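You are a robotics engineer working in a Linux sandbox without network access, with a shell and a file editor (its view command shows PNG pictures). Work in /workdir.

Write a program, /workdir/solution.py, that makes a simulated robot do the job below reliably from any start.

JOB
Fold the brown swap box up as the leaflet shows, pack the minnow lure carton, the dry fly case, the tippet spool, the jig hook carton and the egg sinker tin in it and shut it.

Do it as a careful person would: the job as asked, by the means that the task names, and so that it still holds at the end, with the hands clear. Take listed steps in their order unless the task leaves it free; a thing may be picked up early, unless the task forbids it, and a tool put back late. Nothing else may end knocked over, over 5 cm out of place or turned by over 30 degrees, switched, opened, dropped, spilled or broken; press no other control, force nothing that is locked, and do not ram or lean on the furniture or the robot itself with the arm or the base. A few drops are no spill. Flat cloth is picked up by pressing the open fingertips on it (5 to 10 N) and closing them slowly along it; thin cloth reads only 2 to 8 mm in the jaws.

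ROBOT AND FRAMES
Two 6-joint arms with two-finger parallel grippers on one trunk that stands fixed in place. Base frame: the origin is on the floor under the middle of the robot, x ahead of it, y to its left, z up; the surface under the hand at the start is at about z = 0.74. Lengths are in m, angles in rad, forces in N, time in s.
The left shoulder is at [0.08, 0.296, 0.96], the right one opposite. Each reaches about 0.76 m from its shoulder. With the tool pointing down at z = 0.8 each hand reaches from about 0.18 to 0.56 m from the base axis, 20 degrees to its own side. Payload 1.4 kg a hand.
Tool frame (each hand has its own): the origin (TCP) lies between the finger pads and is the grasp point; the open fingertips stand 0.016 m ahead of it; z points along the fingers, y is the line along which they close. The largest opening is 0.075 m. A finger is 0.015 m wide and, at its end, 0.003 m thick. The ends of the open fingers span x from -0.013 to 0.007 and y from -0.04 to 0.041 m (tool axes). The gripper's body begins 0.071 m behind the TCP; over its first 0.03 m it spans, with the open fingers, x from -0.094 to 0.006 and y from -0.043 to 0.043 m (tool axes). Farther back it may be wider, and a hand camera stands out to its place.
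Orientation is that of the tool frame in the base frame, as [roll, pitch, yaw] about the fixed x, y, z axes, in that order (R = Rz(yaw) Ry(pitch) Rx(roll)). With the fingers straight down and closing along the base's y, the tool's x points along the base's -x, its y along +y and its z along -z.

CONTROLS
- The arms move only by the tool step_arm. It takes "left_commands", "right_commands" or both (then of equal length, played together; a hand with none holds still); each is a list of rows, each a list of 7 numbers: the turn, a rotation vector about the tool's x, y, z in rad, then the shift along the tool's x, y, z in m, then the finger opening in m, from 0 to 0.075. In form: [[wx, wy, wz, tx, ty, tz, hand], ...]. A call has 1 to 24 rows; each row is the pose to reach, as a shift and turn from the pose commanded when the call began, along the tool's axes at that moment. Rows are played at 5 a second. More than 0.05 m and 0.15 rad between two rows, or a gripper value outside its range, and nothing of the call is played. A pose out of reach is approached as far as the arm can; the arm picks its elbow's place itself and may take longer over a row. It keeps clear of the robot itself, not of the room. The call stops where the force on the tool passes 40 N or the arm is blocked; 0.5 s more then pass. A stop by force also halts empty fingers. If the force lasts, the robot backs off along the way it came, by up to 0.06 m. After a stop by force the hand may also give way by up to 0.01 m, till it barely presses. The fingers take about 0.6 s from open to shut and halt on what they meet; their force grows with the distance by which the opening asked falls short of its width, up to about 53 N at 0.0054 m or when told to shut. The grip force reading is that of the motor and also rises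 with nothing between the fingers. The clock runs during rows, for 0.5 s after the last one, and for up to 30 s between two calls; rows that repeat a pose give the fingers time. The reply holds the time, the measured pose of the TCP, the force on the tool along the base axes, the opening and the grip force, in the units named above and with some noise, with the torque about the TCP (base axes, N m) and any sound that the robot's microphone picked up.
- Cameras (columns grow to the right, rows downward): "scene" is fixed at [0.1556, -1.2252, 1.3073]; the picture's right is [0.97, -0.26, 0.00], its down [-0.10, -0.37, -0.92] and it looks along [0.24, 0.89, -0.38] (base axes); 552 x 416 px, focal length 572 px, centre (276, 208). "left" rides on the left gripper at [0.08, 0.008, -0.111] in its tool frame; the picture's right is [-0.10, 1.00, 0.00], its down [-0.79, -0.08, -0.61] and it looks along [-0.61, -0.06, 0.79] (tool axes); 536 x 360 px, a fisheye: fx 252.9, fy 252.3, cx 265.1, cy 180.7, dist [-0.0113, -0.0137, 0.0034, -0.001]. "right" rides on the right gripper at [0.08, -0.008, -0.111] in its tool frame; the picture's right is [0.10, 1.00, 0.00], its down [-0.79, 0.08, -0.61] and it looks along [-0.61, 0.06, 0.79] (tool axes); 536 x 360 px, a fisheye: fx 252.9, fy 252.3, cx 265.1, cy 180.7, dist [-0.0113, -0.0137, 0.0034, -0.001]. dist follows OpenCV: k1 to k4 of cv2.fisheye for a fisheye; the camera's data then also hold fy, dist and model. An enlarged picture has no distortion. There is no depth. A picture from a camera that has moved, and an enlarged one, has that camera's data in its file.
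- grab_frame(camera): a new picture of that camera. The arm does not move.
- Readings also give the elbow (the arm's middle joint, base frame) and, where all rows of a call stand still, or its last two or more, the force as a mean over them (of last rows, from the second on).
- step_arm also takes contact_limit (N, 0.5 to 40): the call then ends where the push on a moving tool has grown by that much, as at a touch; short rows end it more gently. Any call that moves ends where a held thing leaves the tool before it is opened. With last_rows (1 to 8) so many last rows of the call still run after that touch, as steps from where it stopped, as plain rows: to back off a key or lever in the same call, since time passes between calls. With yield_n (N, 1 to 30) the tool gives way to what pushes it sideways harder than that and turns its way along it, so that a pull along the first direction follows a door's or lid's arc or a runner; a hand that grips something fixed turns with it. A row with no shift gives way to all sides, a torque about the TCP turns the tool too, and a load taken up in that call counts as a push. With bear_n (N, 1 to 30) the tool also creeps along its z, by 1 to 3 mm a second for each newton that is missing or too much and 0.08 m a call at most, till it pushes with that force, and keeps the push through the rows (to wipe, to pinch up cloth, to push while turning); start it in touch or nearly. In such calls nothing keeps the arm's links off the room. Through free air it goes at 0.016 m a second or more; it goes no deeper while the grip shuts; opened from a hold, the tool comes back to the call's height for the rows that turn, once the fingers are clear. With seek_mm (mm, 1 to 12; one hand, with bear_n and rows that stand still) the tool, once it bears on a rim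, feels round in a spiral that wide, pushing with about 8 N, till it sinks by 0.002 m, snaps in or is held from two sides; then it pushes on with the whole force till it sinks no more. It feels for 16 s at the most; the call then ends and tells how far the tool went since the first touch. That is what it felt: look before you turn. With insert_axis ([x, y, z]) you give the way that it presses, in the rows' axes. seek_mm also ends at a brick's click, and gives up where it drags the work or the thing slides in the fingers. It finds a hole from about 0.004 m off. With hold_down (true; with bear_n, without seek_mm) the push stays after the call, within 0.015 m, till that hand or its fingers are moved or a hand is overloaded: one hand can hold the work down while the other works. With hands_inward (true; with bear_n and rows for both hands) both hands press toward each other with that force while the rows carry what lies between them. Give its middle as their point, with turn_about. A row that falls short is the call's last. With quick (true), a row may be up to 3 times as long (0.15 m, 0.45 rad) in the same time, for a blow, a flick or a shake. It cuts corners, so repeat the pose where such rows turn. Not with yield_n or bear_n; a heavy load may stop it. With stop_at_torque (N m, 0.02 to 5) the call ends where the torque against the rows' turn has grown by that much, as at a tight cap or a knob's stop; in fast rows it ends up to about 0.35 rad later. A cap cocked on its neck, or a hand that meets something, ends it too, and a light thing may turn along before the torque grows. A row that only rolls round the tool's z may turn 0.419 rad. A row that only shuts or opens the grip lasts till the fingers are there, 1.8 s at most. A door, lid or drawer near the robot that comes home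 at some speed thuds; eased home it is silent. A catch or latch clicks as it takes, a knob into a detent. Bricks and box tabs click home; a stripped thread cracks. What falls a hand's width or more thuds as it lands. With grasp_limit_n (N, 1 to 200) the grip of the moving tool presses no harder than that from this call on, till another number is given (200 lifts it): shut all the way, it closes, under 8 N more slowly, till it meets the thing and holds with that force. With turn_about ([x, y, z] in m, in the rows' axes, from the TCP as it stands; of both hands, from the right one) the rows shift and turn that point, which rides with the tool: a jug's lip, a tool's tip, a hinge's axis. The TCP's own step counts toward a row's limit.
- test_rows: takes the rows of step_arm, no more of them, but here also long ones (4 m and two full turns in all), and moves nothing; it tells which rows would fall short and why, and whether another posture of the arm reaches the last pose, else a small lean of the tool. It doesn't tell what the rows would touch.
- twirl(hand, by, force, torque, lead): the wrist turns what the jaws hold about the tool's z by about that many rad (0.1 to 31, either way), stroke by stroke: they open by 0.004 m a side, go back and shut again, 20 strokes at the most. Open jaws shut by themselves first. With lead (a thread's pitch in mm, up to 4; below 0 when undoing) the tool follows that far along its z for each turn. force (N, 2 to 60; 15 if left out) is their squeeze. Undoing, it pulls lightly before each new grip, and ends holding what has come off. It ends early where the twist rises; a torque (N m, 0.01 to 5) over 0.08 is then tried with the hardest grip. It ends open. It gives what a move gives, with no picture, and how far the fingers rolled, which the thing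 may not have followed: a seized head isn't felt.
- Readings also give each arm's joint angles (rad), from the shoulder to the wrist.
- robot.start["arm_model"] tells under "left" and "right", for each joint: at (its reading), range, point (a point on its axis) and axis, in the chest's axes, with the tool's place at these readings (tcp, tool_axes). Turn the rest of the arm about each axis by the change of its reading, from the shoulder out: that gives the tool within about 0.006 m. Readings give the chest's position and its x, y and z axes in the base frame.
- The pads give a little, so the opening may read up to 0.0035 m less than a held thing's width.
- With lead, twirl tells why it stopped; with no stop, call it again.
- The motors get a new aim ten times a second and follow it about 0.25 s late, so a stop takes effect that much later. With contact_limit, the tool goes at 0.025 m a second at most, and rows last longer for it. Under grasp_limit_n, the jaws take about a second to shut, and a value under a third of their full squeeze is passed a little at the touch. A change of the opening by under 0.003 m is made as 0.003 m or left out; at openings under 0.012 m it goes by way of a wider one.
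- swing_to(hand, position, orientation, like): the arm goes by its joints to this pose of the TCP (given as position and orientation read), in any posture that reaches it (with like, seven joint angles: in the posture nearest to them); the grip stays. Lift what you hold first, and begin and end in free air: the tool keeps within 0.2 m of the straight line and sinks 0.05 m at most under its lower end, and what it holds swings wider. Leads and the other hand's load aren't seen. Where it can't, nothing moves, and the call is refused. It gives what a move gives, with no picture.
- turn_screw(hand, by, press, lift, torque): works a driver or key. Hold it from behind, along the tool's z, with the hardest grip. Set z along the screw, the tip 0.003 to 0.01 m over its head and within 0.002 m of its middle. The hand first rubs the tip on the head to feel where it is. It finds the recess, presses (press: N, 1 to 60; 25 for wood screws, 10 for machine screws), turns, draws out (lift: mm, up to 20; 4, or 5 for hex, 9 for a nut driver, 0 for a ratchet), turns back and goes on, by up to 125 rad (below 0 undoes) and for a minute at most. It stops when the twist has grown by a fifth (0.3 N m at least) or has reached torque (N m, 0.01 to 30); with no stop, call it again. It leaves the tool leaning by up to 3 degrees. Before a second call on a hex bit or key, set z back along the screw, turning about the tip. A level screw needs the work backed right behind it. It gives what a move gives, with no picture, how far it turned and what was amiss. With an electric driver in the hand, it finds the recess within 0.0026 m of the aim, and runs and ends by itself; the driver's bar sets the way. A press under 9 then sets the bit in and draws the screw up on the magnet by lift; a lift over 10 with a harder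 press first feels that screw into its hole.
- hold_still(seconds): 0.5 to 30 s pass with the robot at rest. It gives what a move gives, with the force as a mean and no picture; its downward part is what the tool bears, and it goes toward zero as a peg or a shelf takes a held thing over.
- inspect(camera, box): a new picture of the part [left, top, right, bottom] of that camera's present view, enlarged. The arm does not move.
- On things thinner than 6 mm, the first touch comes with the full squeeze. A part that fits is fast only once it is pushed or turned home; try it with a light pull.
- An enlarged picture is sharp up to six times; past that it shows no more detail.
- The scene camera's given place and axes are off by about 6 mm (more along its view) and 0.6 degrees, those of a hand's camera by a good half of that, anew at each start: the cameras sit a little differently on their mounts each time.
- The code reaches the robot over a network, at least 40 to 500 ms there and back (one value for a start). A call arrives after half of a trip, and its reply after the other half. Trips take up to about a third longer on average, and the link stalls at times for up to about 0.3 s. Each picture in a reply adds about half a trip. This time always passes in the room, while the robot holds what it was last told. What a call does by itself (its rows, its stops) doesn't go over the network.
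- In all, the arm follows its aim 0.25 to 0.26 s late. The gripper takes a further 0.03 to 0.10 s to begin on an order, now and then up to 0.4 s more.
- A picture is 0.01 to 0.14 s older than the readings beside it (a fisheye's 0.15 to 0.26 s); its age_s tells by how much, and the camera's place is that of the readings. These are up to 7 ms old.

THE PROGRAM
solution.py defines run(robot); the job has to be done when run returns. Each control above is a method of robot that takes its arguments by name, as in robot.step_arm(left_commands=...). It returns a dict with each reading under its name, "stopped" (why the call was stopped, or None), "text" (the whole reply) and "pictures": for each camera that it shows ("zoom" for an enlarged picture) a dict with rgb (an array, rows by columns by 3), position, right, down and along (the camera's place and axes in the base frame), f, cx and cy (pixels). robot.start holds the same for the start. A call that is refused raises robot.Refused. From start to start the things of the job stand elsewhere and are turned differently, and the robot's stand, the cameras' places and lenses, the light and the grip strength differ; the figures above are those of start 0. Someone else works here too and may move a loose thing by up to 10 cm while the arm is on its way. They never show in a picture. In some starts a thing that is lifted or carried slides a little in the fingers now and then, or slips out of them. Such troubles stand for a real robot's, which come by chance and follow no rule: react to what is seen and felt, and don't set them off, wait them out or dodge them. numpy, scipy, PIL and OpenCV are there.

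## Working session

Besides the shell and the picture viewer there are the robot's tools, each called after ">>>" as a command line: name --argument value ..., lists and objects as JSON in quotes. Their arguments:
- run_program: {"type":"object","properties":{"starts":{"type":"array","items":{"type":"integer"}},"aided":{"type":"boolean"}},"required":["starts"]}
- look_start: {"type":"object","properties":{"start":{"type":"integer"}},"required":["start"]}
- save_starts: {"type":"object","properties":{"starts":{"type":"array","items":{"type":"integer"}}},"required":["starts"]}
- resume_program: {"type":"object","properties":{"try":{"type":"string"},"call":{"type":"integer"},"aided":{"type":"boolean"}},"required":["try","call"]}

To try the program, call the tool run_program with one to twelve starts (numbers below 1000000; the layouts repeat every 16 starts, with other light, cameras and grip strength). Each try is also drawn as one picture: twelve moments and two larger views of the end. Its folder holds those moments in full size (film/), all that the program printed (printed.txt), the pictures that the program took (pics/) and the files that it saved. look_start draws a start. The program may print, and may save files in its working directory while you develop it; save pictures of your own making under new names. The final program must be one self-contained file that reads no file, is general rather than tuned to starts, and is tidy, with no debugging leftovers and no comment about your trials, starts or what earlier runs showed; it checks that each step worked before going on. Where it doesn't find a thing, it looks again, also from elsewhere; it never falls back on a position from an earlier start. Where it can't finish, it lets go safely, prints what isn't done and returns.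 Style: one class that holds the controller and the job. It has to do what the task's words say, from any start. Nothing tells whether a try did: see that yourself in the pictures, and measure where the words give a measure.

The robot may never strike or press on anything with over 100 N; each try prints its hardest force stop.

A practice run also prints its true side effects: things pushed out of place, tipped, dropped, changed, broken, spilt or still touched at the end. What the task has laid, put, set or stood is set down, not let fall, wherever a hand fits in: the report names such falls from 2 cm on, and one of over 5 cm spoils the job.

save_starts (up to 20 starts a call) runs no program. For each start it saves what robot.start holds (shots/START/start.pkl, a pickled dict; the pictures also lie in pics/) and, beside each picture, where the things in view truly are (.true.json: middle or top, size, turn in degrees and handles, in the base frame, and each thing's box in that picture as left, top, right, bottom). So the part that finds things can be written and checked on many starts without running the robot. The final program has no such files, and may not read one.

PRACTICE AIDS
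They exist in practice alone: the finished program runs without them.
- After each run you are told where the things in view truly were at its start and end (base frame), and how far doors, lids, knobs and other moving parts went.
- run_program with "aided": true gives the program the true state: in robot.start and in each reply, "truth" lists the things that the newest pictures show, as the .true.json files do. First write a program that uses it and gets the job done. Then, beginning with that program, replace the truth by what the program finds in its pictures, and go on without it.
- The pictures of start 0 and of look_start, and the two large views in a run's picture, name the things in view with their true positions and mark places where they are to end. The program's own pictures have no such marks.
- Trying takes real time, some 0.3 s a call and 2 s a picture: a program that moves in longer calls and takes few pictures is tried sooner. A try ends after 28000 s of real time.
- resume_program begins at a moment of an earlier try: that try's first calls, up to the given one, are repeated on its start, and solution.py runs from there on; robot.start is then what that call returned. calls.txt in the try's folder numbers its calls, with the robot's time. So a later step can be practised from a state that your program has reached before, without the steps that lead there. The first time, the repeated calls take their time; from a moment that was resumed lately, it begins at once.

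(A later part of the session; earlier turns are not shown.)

```bash
cd /workdir && cat src/c_fold.py
```

```text
    # ------------------------------------------------------------------ holding and shifting

    def crease(self, name, along=0.0, **angles):
        """A point on a crease, its axis, and where its panel points when flat and when folded square;
        the other creases stand as they are, or at the angles given."""
        panel = PANELS[name]
        R, t = panel_frames([math.radians(angles.get(key, self.angle(key))) for key in NAMES])[panel.parent]
        point, R = self.world(R @ (panel.pivot + along * np.abs(panel.axis)) + t, R)
        axis, up = R @ panel.axis, R[:, 2]
        crease = SimpleNamespace(point=point, axis=axis, out=np.cross(up, axis), up=up)
        crease.radial = lambda angle: cos(angle) * crease.out + sin(angle) * up
        crease.onward = lambda angle: cos(angle) * up - sin(angle) * crease.out
        return crease

    def facing(self, R):
        """Tool axes of the box frame in the base frame."""
        return self.box_frame()[1] @ R

    def press(self, hand, spot, turns, force, gap=0.0):
        """Come down on a spot of the box and bear on it."""
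        def paths():
            for R in turns:
                yield [pose(self.world(spot) + rise * UP, self.facing(R), gap, -push * UP)
                       for rise, push in ((0.075, 0), (0.012, 0), (0, 1), (0, 1), (0, force))]

        poses = self.approach(hand, paths)
        self.move(hand, *poses[:2])
        self.move(hand, *poses[2:4], step=0.004)
        self.move(hand, poses[4])

    def hold(self, hand):
        """Pin the base to the table with the shut fingertips, from the hand's own side, unless they pin it."""
        way, y, force = (-1, 0.05, 28) if hand == "left" else (1, -0.045, 20)
        if not self.arms[hand].wrench.any():
            self.withdraw(*HANDS)
            self.press(hand, (0, y, 0.001), [lean(way * heading, tilt, way * roll) for heading, tilt, roll in (
                (80, 35, 80), (70, 35, 45), (65, 36, 20), (60, 40, 0), (65, 46, 20))], force)

    def lift_off(self, hand, gap=None):
        """Stop pushing, open the fingers if asked to, and rise."""
        self.move(hand, pose())
        if gap:
            self.move(hand, pose(gap=min(OPEN, max(gap, self.arms[hand].gap + 0.01))), pose())
        self.move(hand, pose(self.tool(hand)[0] + 0.06 * UP))

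    def withdraw(self, *hands):
        """Take hands off the box and out of the way."""
        for hand in hands:
            arm = self.arms[hand]
            grips = arm.grip == 0 and arm.gap > 0.001
            if grips or arm.wrench.any():
                self.lift_off(hand, 0.03 if grips else None)
        for hand in hands:
            if np.linalg.norm(self.tool(hand)[0] - PARK[hand]) > 0.03:
                self.swing(hand, pose(PARK[hand], DOWN, 0))

    def carried(self, hand, origin, turn, force=(0, 0, 0)):
        """The pose of a hand that the box follows, for the box to stand at another place."""
        (p, R), (here, facing) = self.aimed(hand), self.box_frame()
        return pose(origin + turn @ facing.T @ (p - here), turn @ facing.T @ R, force=force)

    def placed(self, x, y, yaw):
        self.x[[0, 1, 5]] = x, y, math.radians(yaw)
        self.loosen(0.006, 2)

    def drag(self, low, high):
        """Slide the blank, with two fingertips on its base, to within some distances from the robot, unless it is there."""
        goal = vec((low + high) / 2, self.home[1] - 0.003, self.x[2])
        for attempt in range(6):
            if low < self.x[0] < high and abs(self.x[1] - goal[1]) < 0.015 and abs(self.x[5]) < 0.09 + 0.03 * attempt:
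                return
            self.withdraw("left")
            if self.arms["right"].wrench.any():
                self.lift_off("right")
            self.press("right", (0, -0.02, 0.002), [lean(0, tilt) for tilt in (5, 20, 35)], 12, 0.07)
            here, yaw = self.x[:3].copy(), math.degrees(self.x[5])
            push, count = 5 * unit(goal - here) - 12 * UP, 2 + int(max(np.linalg.norm(goal - here) / 0.02, abs(yaw) / 5))
            self.follow("right", [self.carried("right", here + (goal - here) * t, rz(yaw * (1 - t)), push)
                                  for t in (*np.linspace(0, 1, count)[1:], 1)], 16, UP)
            self.placed(*(here + self.tool("right")[0] - self.world((0, -0.02, 0)))[:2], yaw / 3)
            self.move("right", pose(self.tool("right")[0]))
            self.lift_off("right")
            self.look("right")
        raise Failed("the blank does not slide")

    def grip(self, hand, spot, turns, least):
        """Take an upright wall between the fingers and pin the box down with it."""
        def paths():
            for R in turns:
                yield [pose(self.world(spot) + rise * UP, self.facing(R), 0.034, -push * UP)
                       for rise, push in ((0.075, 0), (0.035, 0), (0, 0), (0, 18))]

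        for _ in range(3):
            poses = self.approach(hand, paths)
            self.move(hand, *poses[:2])
            self.reach(hand, poses[2], step=0.01, within=0.002)
            self.move(hand, pose(gap=0), pose(), pose())
            if self.arms[hand].gap > least:
                self.move(hand, pose(force=-18 * UP))
                return
            self.lift_off(hand, 0.034)
        raise Failed("the %s hand gets no hold on the box" % hand)

    def limits(self, yaw):
        """How far toward the leaflet (x) and toward the goods and their board (y) the box may stand at a yaw."""
        (x, y, z), (x0, y0, _) = (self.local(self.card_points()) @ rz(yaw).T).T, self.home
        edges = [self.goods[name][1] - thing.length / 2 if name in self.goods else y0 + 0.19 for name, thing in GOODS.items()]
        edge = min([edge for edge in edges if edge > y0 + 0.17], default=np.inf)
        return vec(x0 + 0.175 - (x - 0.6 * z).max(), min(edge - 0.015 - max(0.115, y[z < 0.035].max()), y0 + 0.19 - y[z < 0.012].max()))

    def arrange(self, hand, yaws, **work):
        """Slide the tray, by the wall that a hand grips, to where the paths that are to follow have room to spare, at one
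        of some yaws (the first is preferred), and pin it down again. Tells how much there is to spare."""
        arm, state, (x0, y0) = self.arms[hand], self.x.copy(), self.home[:2]
        here, q = vec(*state[:2], math.degrees(state[5])), arm.q
        usual = vec(0.41, min(y0 + 0.05, -0.1), yaws[0])
        places = {(min(max(x, x0 - 0.115), far), front - y, yaw) for yaw, (far, front) in zip(yaws, map(self.limits, yaws))
                  for x in (0.335, 0.36, 0.385, 0.41, 0.435, 0.46) for y in (0, 0.025, 0.05, 0.08, 0.11) if far > x0 - 0.115}
        costs = sorted((np.linalg.norm((place - usual) * (0.05, 0.05, 0.0002)), place) for place in places)
        if min(yaws) - 5 < here[2] < max(yaws) + 5 and here[1] < self.limits(here[2])[1] + 0.005:
            costs.insert(0, (0, tuple(here)))
        best = (-np.inf, here)
        for cost, (x, y, yaw) in costs:
            if best[0] > 0.015 - cost:
                break
            held = self.carried(hand, vec(x, y, state[2]), rz(yaw))
            spare = self.best_fit(hand, [[held]])[0]
            arm.q, self.x[[0, 1, 5]] = self.solve(hand, held.p, held.R)[0], (x, y, math.radians(yaw))
            for worker, paths in work.items():
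                if spare - cost > best[0]:
                    spare = min(spare, self.best_fit(worker, paths(), 0.015)[0])
            arm.q, self.x = q, state.copy()
            if spare - cost > best[0]:
                best = min(spare, 0.0151) - cost, vec(x, y, yaw)
        self.remark("arrange", round(best[0], 3), best[1].round(3))
        if np.abs(best[1] - here).max() > 1e-6:
            way = [self.carried(hand, vec(x, y, state[2]), rz(yaw)) for x, y, yaw in np.linspace(here, best[1], 5)]
            self.move(hand, *way, pose(force=-18 * UP), step=0.008)
            self.placed(*best[1])
        return best[0]

    # ------------------------------------------------------------------ sides and ears

    def pinch(self, name, harder):
        """Raise a side a stage farther off the table: one finger stands on the base, the other grips the side's edge
        against it, and the hand rolls about the first."""
        inset, length, start = 0.026, 0.043, max(0.0, self.angle(name))
        dip, end, rest, squeeze = (-3.5, 26, 10, 17) if start < 4 else (-3, 44, 22, 14)

        def path(outer, along, weight, slant):
            def straddle(span, roll, force, gap=None, rise=0.0):
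                R, push = axes(-crease.onward(roll), outer * crease.radial(roll)), -force * (UP + slant * crease.out)
                return pose(crease.point - inset * crease.out + rise * UP, R, gap or span, push, at=(0, -outer * span / 2, 0))

            crease, span, bite = self.crease(name, along), inset + length * cos(start), length * sin(start)
            wide = min(OPEN, span + 0.008)
            poses = [straddle(wide, 0, 0, rise=0.045), straddle(wide, 0, 0, rise=0.012 + bite), straddle(wide, dip, 0, rise=0.008),
                     straddle(wide, dip, 1), straddle(wide, dip, weight), straddle(span, dip, weight, span - 0.025)]
            for angle in np.linspace(start, end, 9)[1:]:
                x, z = inset + length * cos(angle), length * sin(angle) - CARD
                span = math.sqrt(x * x + z * z - bite * bite)
                roll = math.degrees(math.atan2(z, x) - math.atan2(bite, span))
                poses.append(straddle(span, roll, weight, span - 0.025))
            return poses + [straddle(wide, 0.3 * roll, weight / 2), straddle(wide, 0, 0, rise=0.002), straddle(wide, 0, 0, rise=0.055)]

        first, raised = 1 if name == "sideF" else -1, False
        poses = self.approach("right", lambda: (path(outer, along, *load) for load in ((27, 0), (24, 0.12), (21, 0.21))
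                                                for along in (-0.055, -0.03) for outer in (first, -first)))
        self.reach("right", *poses[1:3], step=0.01)
        self.move("right", poses[3], poses[3], step=0.003)
        if self.move("right", poses[4], step=0.003) and self.move("right", *[poses[5]] * 6, step=0.003, grasp_limit_n=squeeze + harder):
            self.move("right", *poses[6:-3], step=0.003)
            self.probe("right", "pinch")
            raised = self.arms["right"].gap > poses[-4].gap + 0.012
            self.dwell(8 if raised else 0.5)
            self.move("right", *poses[-3:-1], step=0.004)
        self.move("right", poses[-1], grasp_limit_n=200)
        self.look("right", **{name: (0, rest if raised else start + 2, 34)})
        return raised

    def lift_side(self, name):
        """Pinch a side up till a finger gets under it, squeezing harder where it slips."""
        slips = 0
        for _ in range(8):
            if self.angle(name) > 15:
                return
            self.withdraw("left")
            slips += not self.pinch(name, 2.5 * min(slips, 2))
        raise Failed("a side does not come off the table")

    def touch(self, crease, R, angle, force=0.0, bite=0.011):
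        """The pose in which the shut fingers bear on a side's outer face at an angle, pushing it on."""
        radial, onward = crease.radial(angle), crease.onward(angle)
        finger = R[:, 2] - crease.axis * (R[:, 2] @ crease.axis)
        share, finger = np.linalg.norm(finger), unit(finger)
        face, shape = np.cross(crease.axis, -finger), fingertip(bite) @ R.T
        if finger @ onward > 0:
            tip = crease.point + (0.043 - bite) * radial - (CARD / 2 + (shape[:4] @ onward).max()) * onward
            return pose(tip, R, 0, force * onward)
        tip = crease.point + 0.043 * radial - CARD / 2 * onward + bite * share * finger - (shape[4:] @ face).max() * face
        tip[2] = max(tip[2], self.x[2] + 0.004)
        push = unit(onward + 2 * face)
        return pose(tip, R, 0, force * push / max(0.45, push @ onward))

    def side_turns(self, hand, crease):
        """Tool axes that lay the back of a finger against a side, leaning away from the other hand, best first."""
        way = -1 if hand == "left" else 1
        for heading, tilt, roll, sway in ((90, 30, 90, 15), (90, 30, 90, 5), (75, 30, 75, 5), (75, 30, 75, -5), (75, 42, 75, 0),
                                          (60, 30, 60, -5), (72, 45, 0, 0), (64, 52, 0, 0), (55, 52, 0, 0)):
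            yield rot(crease.axis * -math.radians(sway)) @ self.facing(lean(way * heading, tilt, way * roll))

    def overfold(self, name):
        """Push a side that stands off the table far past square, and keep it there till the crease has set."""
        def paths():
            crease, start = self.crease(name, -0.055), self.angle(name)
            for R in self.side_turns("right", crease):
                outside, done = self.touch(crease, R, start).p + 0.008 * crease.out, self.touch(crease, R, 70)
                yield [*[pose(outside + rise * UP, R, 0) for rise in (0.05, 0.01, 0)], self.touch(crease, R, start, 1),
                       *[self.touch(crease, R, angle, np.interp(angle - start, (0, 20), (1.5, 6)), np.interp(angle, (70, 130), (0.014, 0.008)))
                         for angle in np.arange(start + 4, 136, 7)], self.touch(crease, R, 146, 14, 0.008),
                       self.touch(crease, R, 130, 2, 0.008), self.touch(crease, R, 100), done, pose(done.p + 0.05 * UP)]

        poses = self.approach("right", paths)
        self.move("right", *poses[:2])
        self.reach("right", poses[2], step=0.005, within=0.002)
        self.move("right", poses[3], step=0.003)
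        if self.follow("right", poses[4:-5], 13, lost=0.025):
            self.move("right", poses[-5], step=0.003)
            self.dwell(20)
            self.probe("right", "overfold")
            self.move("right", *poses[-4:], step=0.008)
            for ear in ("fear", "bear"):
                self.expect(ear + name[-1], -6, 3)
            self.look("right", **{name: (15, 85, 92)})
        else:
            self.probe("right", "half")
            self.move("right", pose(self.tool("right")[0]), step=0.005)
            self.lift_off("right")
            self.look("right", **{name: (0, self.angle(name), 90)})

    def square_side(self, hand, name, along):
        """Nudge a side that has sagged outward upright again."""
        def paths():
            crease, start = self.crease(name, along), min(self.angle(name), 85) - 15
            for R in self.side_turns(hand, crease):
                poses = [self.touch(crease, R, angle, force) for angle, force in ((start, 0), (85, 1), (96, 2), (start, 0))]
                above = pose(poses[0].p + 0.05 * UP, R, 0)
                yield [above, *poses, above]

        self.move(hand, *self.approach(hand, paths), step=0.007)
        self.expect(name, 86, 3)
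        self.look(hand)

    def stand_blank(self, side):
        """Slide the blank to where the hands have room at its far side, clear of the leaflet, or at its near side."""
        x0, y0, _ = self.home
        far = max(x0 - 0.09, min(0.41 + 0.25 * min(0, y0 + 0.19), x0 + 0.025))
        self.drag(*((max(far - 0.03, x0 - 0.11), far) if side == "F" else (0.388, min(0.415, x0 + 0.055))))

    def fold_sides(self):
        self.calibrate("right")
        if np.linalg.norm(self.x[:3] - self.home) < 0.03 and "left" not in self.calibrated:
            self.home = self.x[:3].copy()
        if self.home[0] > 0.43 and self.angle("sideN") < 15:
            self.drag(self.home[0] - 0.025, self.home[0] + 0.015)
            self.lift_side("sideN")
        self.stand_blank("F")
        self.calibrate("left")
        self.locate(*GOODS)
        for k in "FN":
            for attempt in range(5):
                if self.angle("side" + k) > (78 if attempt else 70):
                    break
                self.stand_blank(k)
                self.lift_side("side" + k)
                self.hold("left")
                self.overfold("side" + k)
            else:
                raise Failed("a side does not stay up")

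    def fold_ear(self, hand, name):
        """Swing an ear in with the shut fingers, and past square so that it stays."""
        def path(heading, tilt, roll, sway):
            crease = self.crease(name, -0.005 * np.sign(PANELS[name].pivot[0]))
            inward, start = unit(crease.up * (1, 1, 0)), min(self.angle(name), 60) - 18

            def against(angle, force=0.0, off=0.0, rise=0.0):
                radial, onward = crease.radial(angle), crease.onward(angle)
                R = rot(np.cross(inward, UP) * math.radians(sway) * cos(angle)) @ self.facing(lean(heading, tilt, roll))
                shape = fingertip(0.023 / -R[2, 2]) @ R.T
                weights = np.exp((shape @ onward - (shape @ onward).max()) / 0.003)
                radius = np.interp(angle, (50, 115), (0.044, 0.031)) - weights @ shape @ radial / weights.sum()
                tip = crease.point + radius * radial + rise * UP - (CARD / 2 + off + (shape @ onward).max()) * onward
                return pose(tip, R, 0, force * onward)

            return [*[against(start, 0, 0.008, rise) for rise in (0.06, 0.02, 0)],
                    *[against(angle, 1.2) for angle in np.linspace(start, 142, 12)],
                    *[against(angle) for angle in (118, 94, 70)], against(70, rise=0.07)]

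        way, side = -1 if hand == "left" else 1, "side" + name[-1]
        turns = [(85, 30, 85, 12), (80, 30, 80, 6), (75, 35, 75, 0), (65, 35, 65, 0)]
        turns += [(55, 30, 55, 0)] if side == "sideN" else [(75, 35, 0, 0), (72, 45, 0, 0), (66, 52, 0, 0), (55, 52, 0, 0)]
        for attempt in range(5):
            if self.angle(name) > 79 - 2 * attempt:
                return
            self.stand_blank(name[-1])
            self.hold(OTHER[hand])
            poses = self.approach(hand, lambda: (path(way * heading, tilt, way * roll, sway) for heading, tilt, roll, sway in turns))
            self.move(hand, *poses[:2])
            self.move(hand, *poses[2:-4], step=0.006)
            self.dwell(15)
            self.probe(hand, "ear")
            self.move(hand, *poses[-4:], step=0.01)
            self.expect(side, self.angle(side) - 3, 4)
            self.look(hand, **{name: (-20, 85, 93)})
        raise Failed("an ear does not stay in")

    def fold_ears(self):
        for hand, name in (("right", "bearN"), ("right", "bearF"), ("left", "fearF")):
            self.fold_ear(hand, name)
        self.hold("right")
        self.square_side("left", "sideF", 0.05)
        self.fold_ear("left", "fearN")

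    # ------------------------------------------------------------------ the front wall

    def on_panel(self, name, point, **angles):
        """Where a point of the flat blank comes to lie, and its panel's normal, if some creases had other angles."""
        R, t = panel_frames([math.radians(angles.get(key, self.angle(key))) for key in NAMES])[name]
        point, R = self.world(R @ point + t, R)
        return point, R[:, 2]

    def grip_side(self):
        self.withdraw("left")
        self.lift_off("right", 0.034)
        self.grip("right", (-0.1015, -0.025, 0.0135), [lean(90, tilt, 90) for tilt in (36, 30, 20, 10)], 0.001)
        self.expect("sideN", 90, 1)

    def under_front(self, R, angle, radius, force=0.0, ahead=0.0):
        """The pose in which the shut fingers lift the front wall from outside."""
        crease = self.crease("front")
        tip = crease.point + radius * crease.radial(angle) - 0.002 * crease.onward(angle) + ahead * crease.out
        return pose(tip, R, 0, force * crease.onward(angle))

    def lifting_paths(self):
        """Ways to get a finger under the front wall and swing it up."""
        span = 0.075 if self.angle("top") + self.angle("inner") < 45 else 0.038
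        for pitch in (0, 10, 20, 30):
            R = self.facing(rx(-40) @ ry(-pitch) @ DOWN)
            yield [self.under_front(R, 38, 0.155), self.under_front(R, 19, 0.124), self.under_front(R, 18, span - 0.005),
                   *[self.under_front(R, angle, min(span, np.interp(angle, (18, 60), (0.075, 0.05))), 0.5 + angle / 40) for angle in range(25, 96, 10)],
                   self.under_front(R, 60, 0.06), self.under_front(R, 60, 0.07, ahead=0.05)]

    def raise_front(self):
        """Lift the blank by its near side, get a finger under the front wall and raise it."""
        poses = self.approach("left", self.lifting_paths)
        spot, R = self.aimed("right")
        self.move("left", *poses[:2])
        self.move("right", pose(), pose(spot + 0.04 * UP, rot(self.crease("front").axis * 0.12) @ R), step=0.01)
        self.move("left", poses[2], step=0.01)
        self.probe("left", "under")
        self.move("right", pose(spot, R), pose(force=-20 * UP), step=0.008)
        self.move("left", *poses[3:-2], step=0.005)
        self.probe("left", "upright")
        self.move("left", *poses[-2:], step=0.012)
        self.relax(2, "top", "inner")
        self.look("left", front=(0, 44, 60))

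    def roll_paths(self):
        """Ways to stand the front wall up and turn its upper part over the ears, between the fingers."""
        def over(bend):
            top = np.interp(bend, (0, 20, 105, 150, 180), (0, 10, 95, 97, 80))
            tip, normal = self.on_panel("inner", vec(0, np.interp(bend, (50, 100), (0.157, 0.16)), 0), front=90, top=top, inner=bend - top)
            tilt, ahead = np.interp(bend, (0, 70, 90, 130, 170), (40, 35, 28, 18, 0)), self.box_frame()[1][:, 1]
            gap = np.interp(bend, (15, 60), (0, 1)) * (np.interp(bend, (60, 80), (0.094, 0.083)) - self.local(tip)[1]) / cos(tilt)
            force = np.interp(bend, (0, 30), (2, 6)) * normal if bend < 65 else \
                -np.interp(bend, (100, 120, 150), (6, 7, 3)) * UP - np.interp(bend, (60, 80, 120, 150), (0, 4, 4, 1)) * ahead
            return pose(tip, self.facing(rx(-tilt) @ ry(-pitch) @ DOWN), gap, force, finger=-1)

        def sprung(angle, back=0.0, force=0.0):
            held, turn = over(bent), rot(crease.axis * math.radians(angle - 90))
            tip = crease.point + turn @ (held.p - back * held.R[:, 2] - crease.point)
            return pose(tip, turn @ held.R, held.gap + 0.012 * (force == 0), force * crease.onward(angle), finger=-1)

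        crease, start = self.crease("front"), min(self.angle("front"), 80)
        bent = np.clip(self.angle("top") + self.angle("inner") - 25, 60, 110)
        for pitch in (0, 10, 20, 30, 38):
            R = self.facing(rx(-40) @ ry(-pitch) @ DOWN)
            if self.angle("top") + self.angle("inner") < 55:
                bends, poses = range(0, 141, 10), [self.under_front(R, start, 0.075, ahead=0.045)]
                poses += [self.under_front(R, angle, radius, force) for angle, radius, force in (
                    (start, 0.06, 0), (start / 2 + 45, 0.052, 1.5), (95, 0.05, 2.9), (86, 0.05, 0.5), (86, 0.074, 0.5))]
            else:
                bends, poses = np.maximum(range(0, 141, 10), bent), [sprung(start, 0.06), sprung(start)]
                poses += [sprung(angle, force=5) for angle in np.linspace(start, 90, 4)]
            yield [*poses, *map(over, bends), *[pose(self.world((0, 0.078, 0.004)), self.facing(rx(tilt) @ ry(-pitch) @ DOWN), 0.01) for tilt in (0, 6)]]

    def roll_front(self):
        poses = self.approach("left", self.roll_paths)
        self.move("left", *poses[:6], step=0.006)
        self.follow("left", poses[6:13])
        self.follow("left", poses[13:-2], limit=14, guided=self.box_frame()[1][:, 1])
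        return poses[-2].R

    def lock_front(self, R):
        """Slide the fingers down both walls to the base, squeeze the walls together there and rock the hand,
        which works the inner one down, till its tabs click."""
        across, foot, gap = self.box_frame()[1][:, 0], self.world((0, 0.083, 0.004)), 0.029
        for tilt in (3, 6, 6, 8, 4, 8, 6, 8, 4, 8, 6, 8):
            self.move("left", pose(gap=gap), *[pose(foot, R, gap, -13 * UP, finger=1)] * 3, step=0.008)
            self.probe("left", "down")
            spot = self.world((0, 0.078, 0.004))
            self.move("left", *[pose(spot, R, 0, -8 * UP)] * 4, *[pose(spot, rot(across * math.radians(tilt)) @ R, 0, -8 * UP)] * 3)
            self.probe("left", "squeeze")
            if self.clicked or self.arms["left"].gap < 0.005:
                break
            gap = 0.018 if self.arms["left"].gap < 0.012 else 0.029
        self.move("left", pose(R=R))
        self.lift_off("left", 0.03)

    def fold_front(self):
        self.clicked = self.clicked and self.angle("front") > 30
        for attempt in range(6):
            if self.clicked:
                break
            if self.arms["right"].gap < 0.001 or not self.arms["right"].wrench.any():
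                self.grip_side()
            paths = self.lifting_paths if self.angle("front") < 30 else self.roll_paths
            if self.best_fit("left", paths())[0] < 0:
                self.withdraw("left")
                if self.arrange("right", YAWS, left=paths) < -0.005:
                    self.grip_side()
                    self.arrange("right", YAWS, left=paths)
            if self.angle("sideF") < 79:
                self.square_side("left", "sideF", 0.02)
            if self.angle("front") < 30:
                self.raise_front()
                continue
            self.lock_front(self.roll_front())
            if not self.clicked:
                self.expect("top", 52, 1)
                self.relax(5, "sideF")
                self.look("left", front=(10, 55, 92), inner=(-50, 65, 130))
        if not self.clicked:
            raise Failed("the front wall does not lock")
        for name, angle in dict(front=90, top=81, inner=98, fearF=90, fearN=90, sideF=89.5, sideN=89.5).items():
            self.expect(name, angle, 0.5)
        self.withdraw("right")
        self.press("left", (0, 0.078, 0.045), [lean(-45, tilt, -80) for tilt in (10, 25, 40)], 22)
        self.lift_off("left")
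```

```bash
cd /workdir && cat src/b_core.py
```

```text
class Failed(Exception):
    """A step of the job could not be done."""


class BoxPacker:
    """Estimates the arms' errors and the state of the box from pictures, and does the job."""

    def __init__(self, robot):
        self.robot = robot
        self.arms = {}
        chest = vec(*robot.start["chest position"])
        for hand in HANDS:
            model = robot.start["arm_model"][hand]
            limits = np.array(model["range"])[JOINTS]
            self.arms[hand] = SimpleNamespace(
                at=np.array(model["at"])[JOINTS], low=limits[:, 0] + 0.04, high=limits[:, 1] - 0.04,
                points=np.array(model["point"])[JOINTS] + chest, axes=unit(np.array(model["axis"])[JOINTS]),
                tcp=np.array(model["tcp"]) + chest, tool=squared(np.array(model["tool_axes"]).T),
                drag=vec(0.004, 0.013, 0.009, 0.009, 0.010, 0.007), way=np.zeros(6), grip=OPEN, wrench=np.zeros(6), in_step=True)
        for arm in self.arms.values():
            arm.low[2] = ELBOW
            rest_pose(arm)
        self.take_readings(robot.start)
        for hand, arm in self.arms.items():
            arm.sent = arm.read
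            arm.q_sent = arm.q.copy()
            arm.q_aim = arm.q.copy()
        self.x = np.zeros(STATES)
        spread = np.zeros(STATES)
        spread[BOX] = 0.02, 0.02, 0.002, 1e-4, 1e-4, 0.05
        spread[FOLDS] = 1e-4
        spread[SCENE] = 0.012, 0.012, 0.012, 0.008, 0.008, 0.008
        for part in ARM.values():
            spread[part.joints] = np.radians([1, 1.8, 1.8, 1.8, 1.5, 1.5, .15, .2, .4, .4, .3, .3, .2, .1, .1, .1, .1, .1])
            spread[part.foot] = 0.002
            spread[part.mount] = 0.005, 0.005, 0.005, 0.0035, 0.0035, 0.0035
        self.P = np.diag(spread ** 2)
        self.x[2] = TABLE
        self.home = None
        self.scene = robot.start["pictures"]["scene"]
        self.clicked = False
        self.goods = {}
        self.calibrated = set()

    # ------------------------------------------------------------------ readings and frames

    def take_readings(self, reply):
        for hand, arm in self.arms.items():
            arm.read = (vec(*reply[hand + "_position"]), Rotation.from_euler("xyz", reply[hand + "_orientation"]).as_matrix())
            arm.q = np.array(reply[hand + "_joint angles"])[JOINTS]
            arm.gap = reply[hand + "_finger_gap"]
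            arm.force = vec(*reply[hand + "_ft_force"])

    def true_joints(self, hand, q, slack):
        return q + error_terms(self.arms[hand], q, slack) @ self.x[ARM[hand].joints]

    def slack(self, hand):
        arm = self.arms[hand]
        return np.tanh((arm.q_sent - arm.q) / 0.003)

    def tool(self, hand, q=None):
        """Where the middle between the fingertips truly is, and the tool's axes."""
        arm = self.arms[hand]
        p, R, _, _ = forward(arm, self.true_joints(hand, arm.q if q is None else q, self.slack(hand)))
        return p + self.x[ARM[hand].foot] + TIP * R[:, 2], R

    def finger(self, hand, finger):
        """Where the inner edge of one fingertip truly is."""
        p, R = self.tool(hand)
        return p + finger * self.arms[hand].gap / 2 * R[:, 1]

    def balls(self, hand):
        arm = self.arms[hand]
        return arm_balls(arm, self.true_joints(hand, arm.q, np.zeros(6)), arm.gap)

    def box_frame(self):
        return self.x[0:3].copy(), rot(self.x[3:6])

    def world(self, point, R=None):
        """A point, or a pose, of the box frame in the base frame."""
        origin, turn = self.box_frame()
        p = origin + np.asarray(point, float) @ turn.T
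        return p if R is None else (p, turn @ R)

    def local(self, point):
        origin, turn = self.box_frame()
        return (np.asarray(point, float) - origin) @ turn

    def angle(self, name):
        return math.degrees(self.x[FOLDS][NAMES.index(name)])

    def expect(self, name, degrees, spread):
        """Replace what is known about a crease."""
        i = FOLDS.start + NAMES.index(name)
        self.x[i] = math.radians(degrees)
        self.P[i, :] = self.P[:, i] = 0
        self.P[i, i] = math.radians(spread) ** 2

    def relax(self, degrees, *names):
        """Allow for creases having given."""
        k = [FOLDS.start + NAMES.index(name) for name in names]
        self.P[k, k] += math.radians(degrees) ** 2

    def loosen(self, shift, degrees):
        """Allow for the box having slid."""
        self.P[[0, 1, 5], [0, 1, 5]] += vec(shift, shift, math.radians(degrees)) ** 2

    # ------------------------------------------------------------------ motion

    def solve(self, hand, tip, R):
        """The joint readings at which the fingertips truly are at a pose, and the room left to their limits."""
        arm = self.arms[hand]
        q, room = inverse(arm, tip - TIP * R[:, 2] - self.x[ARM[hand].foot], R)
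        q = 2 * q - self.true_joints(hand, q, np.zeros(6))
        return np.clip(q, arm.low, arm.high), min(room + 0.04, (q - arm.low).min(), (arm.high - q).min())

    def aimed(self, hand):
        """Where the middle between the fingertips was last sent, and the tool's axes."""
        arm = self.arms[hand]
        p, R, _, _ = forward(arm, self.true_joints(hand, arm.q_aim, np.zeros(6)))
        return p + self.x[ARM[hand].foot] + TIP * R[:, 2], R

    def line(self, hand, poses, step=None):
        """Rows (joint angles, opening, wrench and its joint torques) along straight lines through poses, or one for each."""
        arm = self.arms[hand]
        grip, wrench = arm.grip, arm.wrench
        p0, R0 = self.aimed(hand)
        rows = []
        for target in poses:
            R, gap = R0 if target.R is None else target.R, grip if target.gap is None else target.gap
            lever = R @ (target.at + vec(0, target.finger * gap / 2, 0))
            p = p0 if target.p is None else target.p - lever
            push = np.r_[target.force, np.cross(lever, target.force)]
            turn = unrot(R0.T @ R)
            n = 1 if step is None else max(1, math.ceil(max(
                np.linalg.norm(p - p0) / step, np.linalg.norm(turn) / min(0.09, 12 * step),
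                np.linalg.norm((push - wrench)[:3]) / 4) - 0.01))
            for t in np.arange(1, n + 1) / n:
                tip, load = p0 + (p - p0) * t, wrench + (push - wrench) * t
                q, reach = self.solve(hand, tip, R0 @ rot(turn * t))
                if reach < (-0.02 if step is None else -0.3):
                    raise Failed("the %s hand does not reach %s" % (hand, np.round(p, 3)))
                _, _, points, joints = forward(arm, q)
                give = np.c_[np.cross(joints, tip - points), joints] @ load / STIFFNESS
                rows.append(SimpleNamespace(q=q, grip=grip + (gap - grip) * t, wrench=load, give=give,
                                            reach=min(reach, (q + give - arm.low).min(), (arm.high - q - give).min())))
            p0, R0, grip, wrench = p, R, gap, push
        return rows

    def play(self, plans, **options):
        """Run rows, leading each joint by its friction and by the torque asked of it. Tells whether they all ran."""
        leads = {}
        for hand, rows in plans.items():
            arm, leads[hand] = self.arms[hand], []
            last = arm.q_aim if arm.wrench.any() else arm.q
            for row in rows:
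                moving = np.abs(row.q - last) > 0.0015
                arm.way = np.where(moving, np.sign(row.q - last), arm.way)
                last = np.where(moving, row.q, last)
                lead = row.q + arm.way * (arm.drag - self.x[ARM[hand].joints][12:]) + row.give
                leads[hand].append((np.clip(lead, arm.low - 0.015, arm.high + 0.015), row.grip))
            arm.q_aim, arm.wrench = rows[-1].q, rows[-1].wrench
        return self.send(leads, **options)

    def send(self, plans, **options):
        """Send rows of commanded joint angles as they are."""
        poses = {hand: [(*self.arms[hand].sent, self.arms[hand].q_sent, self.arms[hand].grip)] for hand in plans}
        for i in range(max(map(len, plans.values()))):
            steps, parts = {}, 1
            for hand, rows in plans.items():
                (p0, R0, q0, _), (q, grip) = poses[hand][-1], rows[min(i, len(rows) - 1)]
                p, R = forward(self.arms[hand], q)[:2]
                parts = max(parts, math.ceil(max(np.linalg.norm(p - p0) / 0.045, np.linalg.norm(unrot(R0.T @ R)) / 0.13)))
                steps[hand] = q0, q, grip
            for hand, (q0, q1, grip) in steps.items():
                poses[hand] += [(*forward(self.arms[hand], q)[:2], q, grip) for q in np.linspace(q0, q1, parts + 1)[1:]]
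        poses = {hand: rows[1:] for hand, rows in poses.items()}
        count = max(map(len, poses.values()))
        for first in range(0, count, 24):
            commands = {}
            for hand, rows in poses.items():
                p0, R0 = self.arms[hand].sent
                commands[hand + "_commands"] = [
                    [*map(float, unrot(R0.T @ R)), *map(float, (p - p0) @ R0), float(np.clip(grip, 0, OPEN))]
                    for p, R, _, grip in rows[first:first + 24]]
            reply = self.robot.step_arm(**commands, **options)
            for hand, rows in poses.items():
                arm = self.arms[hand]
                p, R, arm.q_sent, arm.grip = rows[first:first + 24][-1]
                arm.sent = (p, R)
            if not self.heed(reply) or "out of reach" in reply["text"]:
                self.recover(plans, HANDS if reply["stopped"] else plans)
                return False
        return True

    def heed(self, reply):
        """Take in a reply. Tells whether its call ran without a stop."""
        self.take_readings(reply)
        self.clicked |= "heard: click" in reply["text"]
        self.note(reply)
        return not reply["stopped"]

    def dwell(self, seconds):
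        if not self.heed(self.robot.hold_still(seconds=seconds)):
            self.recover((), HANDS)

    def recover(self, moving, halted):
        """Go on from where halted arms stand; one that was only holding takes up its load again."""
        loads = {hand: self.arms[hand].wrench[:3] for hand in halted if hand not in moving and self.arms[hand].wrench.any()}
        for hand in halted:
            self.synchronise(hand)
        for hand, force in loads.items():
            self.move(hand, pose(force=0.93 * force))

    def synchronise(self, hand):
        """Make the robot's command known again by sending a hand to where it is, if the robot allows it there."""
        arm = self.arms[hand]
        p, R = arm.read
        try:
            arm.in_step = self.heed(self.robot.swing_to(
                hand=hand, position=p.tolist(), orientation=Rotation.from_matrix(R).as_euler("xyz").tolist(), like=np.insert(arm.q, 2, 0).tolist()))
        except self.robot.Refused:
            arm.in_step = False
        self.remark("sync", hand, arm.in_step)
        arm.sent, arm.q_sent, arm.q_aim, arm.wrench = arm.read, arm.q.copy(), arm.q.copy(), np.zeros(6)

    def note(self, reply):
        pass

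    def move(self, hand, *poses, step=0.025, **options):
        return self.play({hand: self.line(hand, poses, step)}, **options)

    def together(self, paths, **options):
        """Take both hands through poses in step, a row for each."""
        return self.play({hand: self.line(hand, poses) for hand, poses in paths.items()}, **options)

    def miss(self, hand):
        """How far the fingertips are from where they were sent."""
        return self.tool(hand)[0] - self.aimed(hand)[0]

    def settle(self, hand, within=0.001):
        """In free air, trim the command joint by joint till the hand is where it was sent."""
        arm = self.arms[hand]
        for attempt in range(5):
            lead = arm.q_sent - arm.q
            if attempt == 0:
                trailing = lead * arm.way > 0.3 * arm.drag
                arm.drag = np.where(trailing, 0.8 * arm.drag + 0.2 * np.minimum(np.abs(lead), 2 * arm.drag), arm.drag)
            if np.linalg.norm(self.miss(hand)) < within:
                break
            short = arm.q_aim - self.x[ARM[hand].joints][12:] * self.slack(hand) - arm.q
            onward = short * lead > 0
            trim = np.where(onward, arm.q_sent + short, arm.q + short + np.sign(short) * 0.85 * arm.drag)
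            off = np.abs(short) > 0.0012
            arm.way = np.where(off, np.sign(short), arm.way)
            trim = np.clip(trim, arm.q - 0.01 - 2 * arm.drag, arm.q + 0.01 + 2 * arm.drag)
            self.send({hand: [(np.where(off, trim, arm.q_sent), arm.grip)]})

    def reach(self, hand, *poses, step=0.025, within=0.001):
        ran = self.move(hand, *poses, step=step)
        self.settle(hand, within)
        return ran

    def follow(self, hand, poses, limit=18, guided=np.zeros(3), lost=np.inf):
        """Push through poses one by one, adding the force that the fingertips' lag shows to be missing,
        except in a direction in which the work guides them. Tells whether they kept within a distance."""
        arm, extra = self.arms[hand], np.zeros(3)
        for target in poses:
            force = target.force + extra
            force *= min(1, limit / (np.linalg.norm(force) + 1e-9))
            self.move(hand, pose(target.p, target.R, target.gap, force, target.finger, target.at), step=0.005)
            _, _, points, joints = forward(arm, arm.q)
            J = np.cross(joints, self.tool(hand)[0] - points).T
            free = np.eye(3) - np.outer(guided, guided)
            give = free @ (J / STIFFNESS) @ J.T @ free + 5e-4 * np.eye(3)
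            extra = free @ (force - target.force) - 0.7 * np.linalg.solve(give, free @ self.miss(hand))
            self.trace(hand, force)
            if np.linalg.norm(self.miss(hand)) > lost:
                return False
        return True

    def trace(self, hand, force):
        pass

    def spotted(self, *what):
        pass

    def probe(self, hand, tag):
        pass

    def remark(self, *words):
        pass

    def surroundings(self, hand, working=False):
        """A function that tells the room between an arm at some joint angles and all that it may not touch;
        at work, it may touch the box, and the table with its fingers."""
        arm, (others, sizes) = self.arms[hand], self.balls(OTHER[hand])
        card = None if working else cKDTree(self.card_points())
        error = self.true_joints(hand, arm.q, np.zeros(6)) - arm.q

        def room(q, gap, give=0):
            balls, radii = arm_balls(arm, q + error, gap)
            asked = arm_balls(arm, q + give, gap)[0] if np.any(give) else balls
            height = balls[:, 2] - np.interp(balls[:, 1] - self.home[1], (0.18, 0.22), (TABLE, TABLE + 0.03))
            distances = [np.linalg.norm(b - np.clip(b, *PLATFORM), axis=1) for b in (balls, asked)]
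            distances += [(self.home + (0.197, 0, 0) - balls) @ EASEL, (np.linalg.norm(balls[:, None] - others, axis=2) - sizes).min(1)]
            distances.append(np.linalg.norm(balls - np.minimum(balls, 0.97) * UP - arm.points[0] * (1, 1, 0), axis=1) - 0.04)
< truncated lines 310-552 >
..., eye, points)
        keep[keep] = cast(turns, shifts, eye, (points - 0.002 * outward)[keep]).min(0) > 1 - 0.0015 / np.linalg.norm(points[keep] - eye, axis=1)
        panel, cut, points, outward, normal, uv, n, gain = (a[keep] for a in (panel, cut, points, outward, normal, uv, n, gain))
        gain = gain @ axes.T
        width = np.where(cut, -CARD * (gain * normal).sum(1), 0)
        behind = cast(turns, shifts, eye, points + 0.006 * outward - CARD * normal * (width > 0)[:, None]).min(0)
        on_table = cut & np.isinf(behind) & (points[:, 2] < self.x[2] + 0.007) & (normal[:, 2] > 0.9)
        margin = 4 + math.ceil(max(width.max(initial=0), 0))
        d = np.arange(-math.ceil(reach) - 4, math.ceil(reach) + margin + 0.01, 0.5)
        side = np.c_[n[:, 1], -n[:, 0]] * np.clip(0.002 * np.linalg.norm(gain, axis=1), 1, 4)[:, None]
        colour = sum(sample(view.rgb, (uv + k * side)[:, None] + n[:, None] * d[:, None]) for k in (-1, -.5, 0, .5, 1)) / 5 \
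            if len(uv) else np.zeros((0, len(d), 3))
        slope = 2 * ndimage.gaussian_filter1d(colour, 2 * max(0.65, reach / 8), axis=1, order=1)
        fall, steep = -slope[..., 0], np.linalg.norm(slope, axis=2) / 1.6
        inside = np.roll(colour, 4, 1)
        brown = np.clip(((inside[..., 0] - inside[..., 1:].max(2)) / (inside.sum(2) + 30) + 0.02) / 0.03, 0.1, 1)
        later = np.minimum(np.arange(len(d)) + np.round(2 * np.maximum(width, 0)).astype(int)[:, None], len(d) - 1)
        second = np.where(np.isinf(behind)[:, None], 0.4 * np.take_along_axis(steep, later, 1), -np.take_along_axis(fall, later, 1))
        score = brown * np.where(on_table[:, None], fall, np.where(width[:, None] > 1.2, fall + second, steep))
        J = np.c_[np.cross(gain, points - eye), -gain] @ twist
        J[:, BOX] = np.c_[gain, np.cross(points - self.x[:3], gain)]
        pivots = np.einsum("pij,pj->pi", turns, [p.pivot for p in PANELS.values()]) + shifts
        hinges = np.einsum("pij,pj->pi", turns, [p.axis for p in PANELS.values()])
        J[:, FOLDS] = ANCESTRY[panel] * np.einsum("npi,ni->np", np.cross(hinges, points[:, None] - pivots), gain)
        spread = np.where(on_table, 0.8, np.hypot(1.2, 0.0012 * np.linalg.norm(gain, axis=1)) * np.where(cut, 1, 1.5))
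        use = ~(cut & (np.abs(behind - 1) < 0.04) & (normal[:, 2] > 0.9) & (points[:, 2] < self.x[2] + 0.007))
        return SimpleNamespace(d=d, score=np.where(np.abs(d) <= reach + 0.75, score, 0)[use], J=J[use], spread=spread[use],
                               uv=uv[use], n=n[use], points=points[use], outline=np.isinf(behind)[use])

    def box_edges(self, view, reach, panels):
        edges = view.edges = self.edge_profiles(view, reach, panels)
        k = np.where(np.abs(edges.d) <= reach + 0.25, edges.score, -1e9).argmax(1)
        a, b, c = (edges.score[np.arange(len(k)), k + i] for i in (-1, 0, 1))
        offset = edges.d[k] + 0.25 * np.clip((a - c) / np.minimum(a - 2 * b + c, -1e-9), -1, 1)
        view.good = good = (b >= a) & (b >= c) & (b > 5 / max(1, reach / 6))
        return edges.J[good], offset[good], edges.spread[good]

    def top_view(self, view, xs, ys, z):
        """A picture laid onto a level plane, and which of it is seen."""
        eye, axes, _ = self.camera(view)
        grid = np.stack([*np.meshgrid(xs, ys, indexing="ij"), np.full((len(xs), len(ys)), z)], -1)
        uv = project(view.pic, (grid - eye) @ axes)
        return sample(view.rgb, uv), self.unhidden(view, uv)

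    def find_blank(self, views):
        """Rough place of the flat blank: where its shape best covers card colour and leaves other colours around."""
        cell = 0.005
        xs, ys = np.arange(-0.1, 1.1, cell), np.arange(-1.0, 0.8, cell)
        evidence = np.zeros((len(xs), len(ys)), np.float32)
        for view in views:
            top, seen = self.top_view(view, xs, ys, TABLE + CARD)
            red, green, blue = np.moveaxis(top, 2, 0)
            warm = np.clip((red - blue) / (top.sum(2) + 30), -0.1, 0.1) + 2 * np.clip((red - green) / (top.sum(2) + 30), -0.1, 0)
            warm += 0.05 * np.log(red + 20)
            evidence += seen * np.clip((warm - np.median(warm[seen])) / 0.08, -1.5, 1)
        best = (-np.inf,)
        for yaw in range(-30, 31, 3):
            shape = np.zeros((141, 141), np.uint8)
            for panel in PANELS.values():
                cv2.fillPoly(shape, [np.round((panel.outline @ rz(yaw)[:2, :2].T)[:, ::-1] / cell + 70).astype(np.int32)], 1)
            rim = cv2.dilate(shape, np.ones((9, 9), np.uint8)) - shape
            inside = shape - 0.7 * cv2.erode(shape, np.ones((11, 11), np.uint8))
            score = cv2.matchTemplate(evidence, (inside / inside.sum() - rim / rim.sum()).astype(np.float32), cv2.TM_CCORR)
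            i, j = np.unravel_index(score.argmax(), score.shape)
            best = max(best, (score[i, j], xs[i + 70], ys[j + 70], yaw))
        self.x[[0, 1, 5]] = best[1], best[2], math.radians(best[3])
        return best[0]

    def likely_places(self, views, span, panels=None):
        """Places of the box, up to a span from the estimate, at which its outline best parts card colour from others."""
        shifts, turns = np.arange(-span, span + 0.001, 0.004), np.arange(-250 * min(span, 0.12), 250 * min(span, 0.12) + 1, 2)
        grid = np.stack([*np.meshgrid(shifts, shifts, indexing="ij"), np.zeros((len(shifts),) * 2)], -1).reshape(-1, 1, 3)
        score, origin = np.zeros((len(turns), len(grid))), self.x[:3]
        for view in views:
            edges, (eye, axes, _) = self.edge_profiles(view, 1, panels), self.camera(view)
            points, n = edges.points[edges.outline][::2], edges.n[edges.outline][::2]
            if len(points) > 5:
                width = 0.003 * view.pic["f"] / np.linalg.norm(points - eye, axis=1)[:, None]
                smooth = cv2.GaussianBlur(view.rgb, (0, 0), 0.5 * width.mean())
                warmth = smooth @ np.float32([1.5, -1, -0.5]) / (smooth.sum(2) + 30)
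                for k, turn in enumerate(turns):
                    uv = project(view.pic, ((points - origin) @ rz(turn).T + origin - eye + grid) @ axes)
                    contrast = sample(warmth, uv - width * n) - sample(warmth, uv + width * n)
                    score[k] += (np.clip(contrast / 0.12, -1, 1) * self.unhidden(view, uv)).sum(1)
        score = (score - 100 * np.linalg.norm(grid[:, 0], axis=1) - 0.2 * np.abs(turns)[:, None]).reshape(len(turns), len(shifts), -1)
        peaks = np.argwhere(score == ndimage.maximum_filter(score, 5))
        peaks = sorted(peaks, key=lambda peak: -score[tuple(peak)])[:3]
        return [self.x[[0, 1, 5]] + (shifts[i], shifts[j], math.radians(turns[k])) for k, i, j in peaks]

    def likely_angles(self, views, ranges):
        """Angles of some creases, within their ranges, at which the box's edges agree best with the pictures."""
        k, step = [FOLDS.start + NAMES.index(name) for name in ranges], 0.04 * len(ranges)
        grid = np.stack(np.meshgrid(*[np.arange(math.radians(low), math.radians(high) + step / 2, step)
                                      for low, _, high in ranges.values()], indexing="ij"), -1)
        score = np.zeros(grid.shape[:-1])
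        for cell in np.ndindex(score.shape):
            self.x[k] = grid[cell]
            for view in views:
                edges = self.edge_profiles(view, 5 * len(k))
                play = np.minimum(1.5 + np.abs(edges.J[:, k]).max(1) * step / 2, 5 * len(k))
                peaks = edges.score * (edges.score == ndimage.maximum_filter1d(edges.score, 9))
                strength = np.where(np.abs(edges.d) <= play[:, None], peaks, 0).max(1, initial=0)
                score[cell] += (np.clip(strength * len(k) / 10 - 0.2, 0, 1) - 0.35 - 0.02 * play).sum()
        peaks = sorted(map(tuple, np.argwhere(score == ndimage.maximum_filter(score, 3))), key=lambda cell: -score[cell])
        return [np.degrees(grid[cell]) for cell in peaks[:2 * len(k) + 1]]

    def fit_box(self, view, least=0.5, place=None, panels=None):
        """Fit the box in a picture; keep the result only if enough of its edges agree. Tells how many did, of how many."""
        x, P = self.x.copy(), self.P.copy()
        J = self.edge_profiles(view, 1, panels).J[:, :STATES]
        if len(J) < 30:
            return vec(0, 0)
        doubt = np.sqrt(np.einsum("ni,ij,nj->n", J, P, J)).mean() if place is None else 2
        residuals = self.fit(view, lambda view, reach: self.box_edges(view, reach, panels),
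                             [r for r in (24, 14, 8) if r < 4 * doubt + 5] + [4, 2.5, 2.5], place)
        count = vec((np.abs(residuals) < view.edges.spread[view.good]).sum(), len(view.good))
        if count[0] < least * count[1]:
            self.x, self.P = x, P
        return count

    def match(self, views, span, ranges):
        """Find the box within a span of its estimate, and some creases within their ranges. Tells the share of its edges
        that agree, and by how many edges these angles beat quite different ones."""
        def attempt(place, angles, panels=None):
            self.x, self.P, count = x.copy(), P.copy(), vec(0, 0)
            self.x[[0, 1, 5]] = place
            for name, angle in zip(ranges, angles):
                self.expect(name, angle, 2)
            for view in views:
                view.wobble = np.zeros(6)
                self.loosen(0.002, 1)
                count += self.fit_box(view, 0.5 if panels is None else 0.3, panels=panels)
            angles = vec(*map(self.angle, ranges))
            return SimpleNamespace(x=self.x, P=self.P, angles=angles, share=count[0] / max(count[1], 60),
                                   score=count[0] - 0.5 * count[1] - min(4, np.abs(angles - usual).sum() / 4))

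        x, P, usual, tries = self.x.copy(), self.P.copy(), [angle for _, angle, _ in ranges.values()], []
        sure = ~ANCESTRY[:, [NAMES.index(name) for name in ranges]].any(1)
        for place in self.likely_places(views, span, sure):
            options = [usual]
            if ranges:
                place = attempt(place, usual, sure).x[[0, 1, 5]]
                options += self.likely_angles(views, ranges)
            tries += [attempt(place, angles) for angles in options]
            best = max(tries, key=lambda one: one.score)
            if best.share > 0.8:
                break
        self.x, self.P = (best.x, best.P) if best.share > AGREEING else (x, P)
        return best.share, best.score - max((one.score for one in tries if np.abs(one.angles - best.angles).sum() > 10), default=-np.inf)

    def look(self, *hands, **ranges):
        """Bring the estimate up to date from the scene camera and some hands' cameras; for one or two creases that have
        changed, give the least, the usual and the greatest angle. Where that isn't clear, search wider, then from elsewhere."""
        self.loosen(0.004, 2)
        for attempt in range(3):
            views = [self.zoom(self.world((0, -0.05, 0.04)), 0.26 + 0.05 * attempt)] + [self.shoot(hand) for hand in hands]
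            share, lead = self.match(views, 0.016, ranges)
            if share <= AGREEING:
                self.loosen(0.02, 8)
                share, lead = self.match(views, 0.11, ranges)
            if share > AGREEING and (lead > 6 or attempt or not hands):
                return
            spot = self.crease(min(ranges)).point if share > AGREEING else self.world((0, 0.06 * attempt - 0.03, 0))
            for hand in hands:
                self.oversee(hand, spot, 0.12)
        raise Failed("the box is not to be made out")

    def oversee(self, hand, point, least, turn=0, tilt=0, sway=0):
        """Go to the nearest pose in free air, from some distance on, in which a hand's camera has a point between
        the open fingers. Tells whether there is one."""
        room, (x, y, _) = self.surroundings(hand), point - self.arms[hand].points[0]
        for distance in least + np.arange(0, 0.13, 0.02):
            steep = max(tilt, np.clip((math.hypot(x, y) + 0.5 * distance - 0.48) / 0.0045, 0, 50))
            R = rz(math.degrees(math.atan2(y, x))) @ ry(-steep) @ rx(sway) @ rz(turn) @ DOWN
            q, reach = self.solve(hand, point - distance * R[:, 2], R)
            if reach > 0.03 and room(q, OPEN) > 0.03:
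                try:
                    self.swing(hand, pose(point - distance * R[:, 2], R, OPEN))
                    return True
                except Failed:
                    pass
        return False

    def calibrate(self, hand):
        """Learn an arm's errors from pictures of the blank in several postures."""
        def agrees(place=None):
            agree, count = self.fit_box(view, 0.7, place)
            return agree >= max(30, 0.7 * count)

        if hand in self.calibrated:
            return
        self.withdraw(OTHER[hand])
        mount, agreed, side = ARM[hand].mount, 0, np.sign(PARK[hand][1])
        for x, y, distance, turn, tilt, sway in (
                (-.02, 0, .13, 0, 0, 0), (-.02, -.02, .08, 60, 20, 25), (0, .03, .08, 95, 10, -25), (.06, .03, .13, 0, 40, 0),
                (0, .01, .06, -50, 20, -30), (-.03, .05, .1, -90, 0, 20), (-.03, .03, .04, 0, 10, 0), (.02, .07, .07, -60, 0, 0),
                (.02, .07, .07, 60, 0, 0), (.04, .05, .1, 20, 0, -20), (.04, .05, .1, -20, 0, 20)):
            if agreed < 7 and self.oversee(hand, self.world((x, side * y, 0)), distance, turn, tilt, sway):
                view = self.shoot(hand)
                self.fit(view, self.finger_edges, [14, 8, 4, 2, 2] if self.P[mount, mount][4, 4] > 0.001 ** 2 else [2, 2])
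                if agrees():
                    agreed += 1
                else:
                    self.look()
                    agreed += any(map(agrees, [None] + self.likely_places([view], 0.04)))
        if agreed < 3:
            raise Failed("the %s hand's camera does not make out the blank" % hand)
        self.calibrated.add(hand)

    def find(self):
        """Find the flat blank, first in the pictures at hand, then from above."""
        views = [self.view(camera, self.robot.start["pictures"][camera]) for camera in ("scene", "right")]
        x, P = self.x.copy(), self.P.copy()
        for spot in ((0.42, -0.2), (0.42, -0.35), (0.42, -0.05)):
            for rough in (views, views[:1], views[1:]):
                self.x, self.P = x.copy(), P.copy()
                self.find_blank(rough)
                self.home = self.x[:3].copy()
                counts = sum(self.fit_box(view, 0.7) for view in views[::-1])
                if counts[0] > 0.8 * max(counts[1], 150):
                    self.home = self.x[:3].copy()
                    return
            self.move("right", pose(vec(*spot, 0.95), lean(0, 20), OPEN))
            views = [self.view("scene", self.robot.grab_frame(camera="scene")["pictures"]["scene"]), self.shoot("right")]
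        raise Failed("the blank is not in sight")
```

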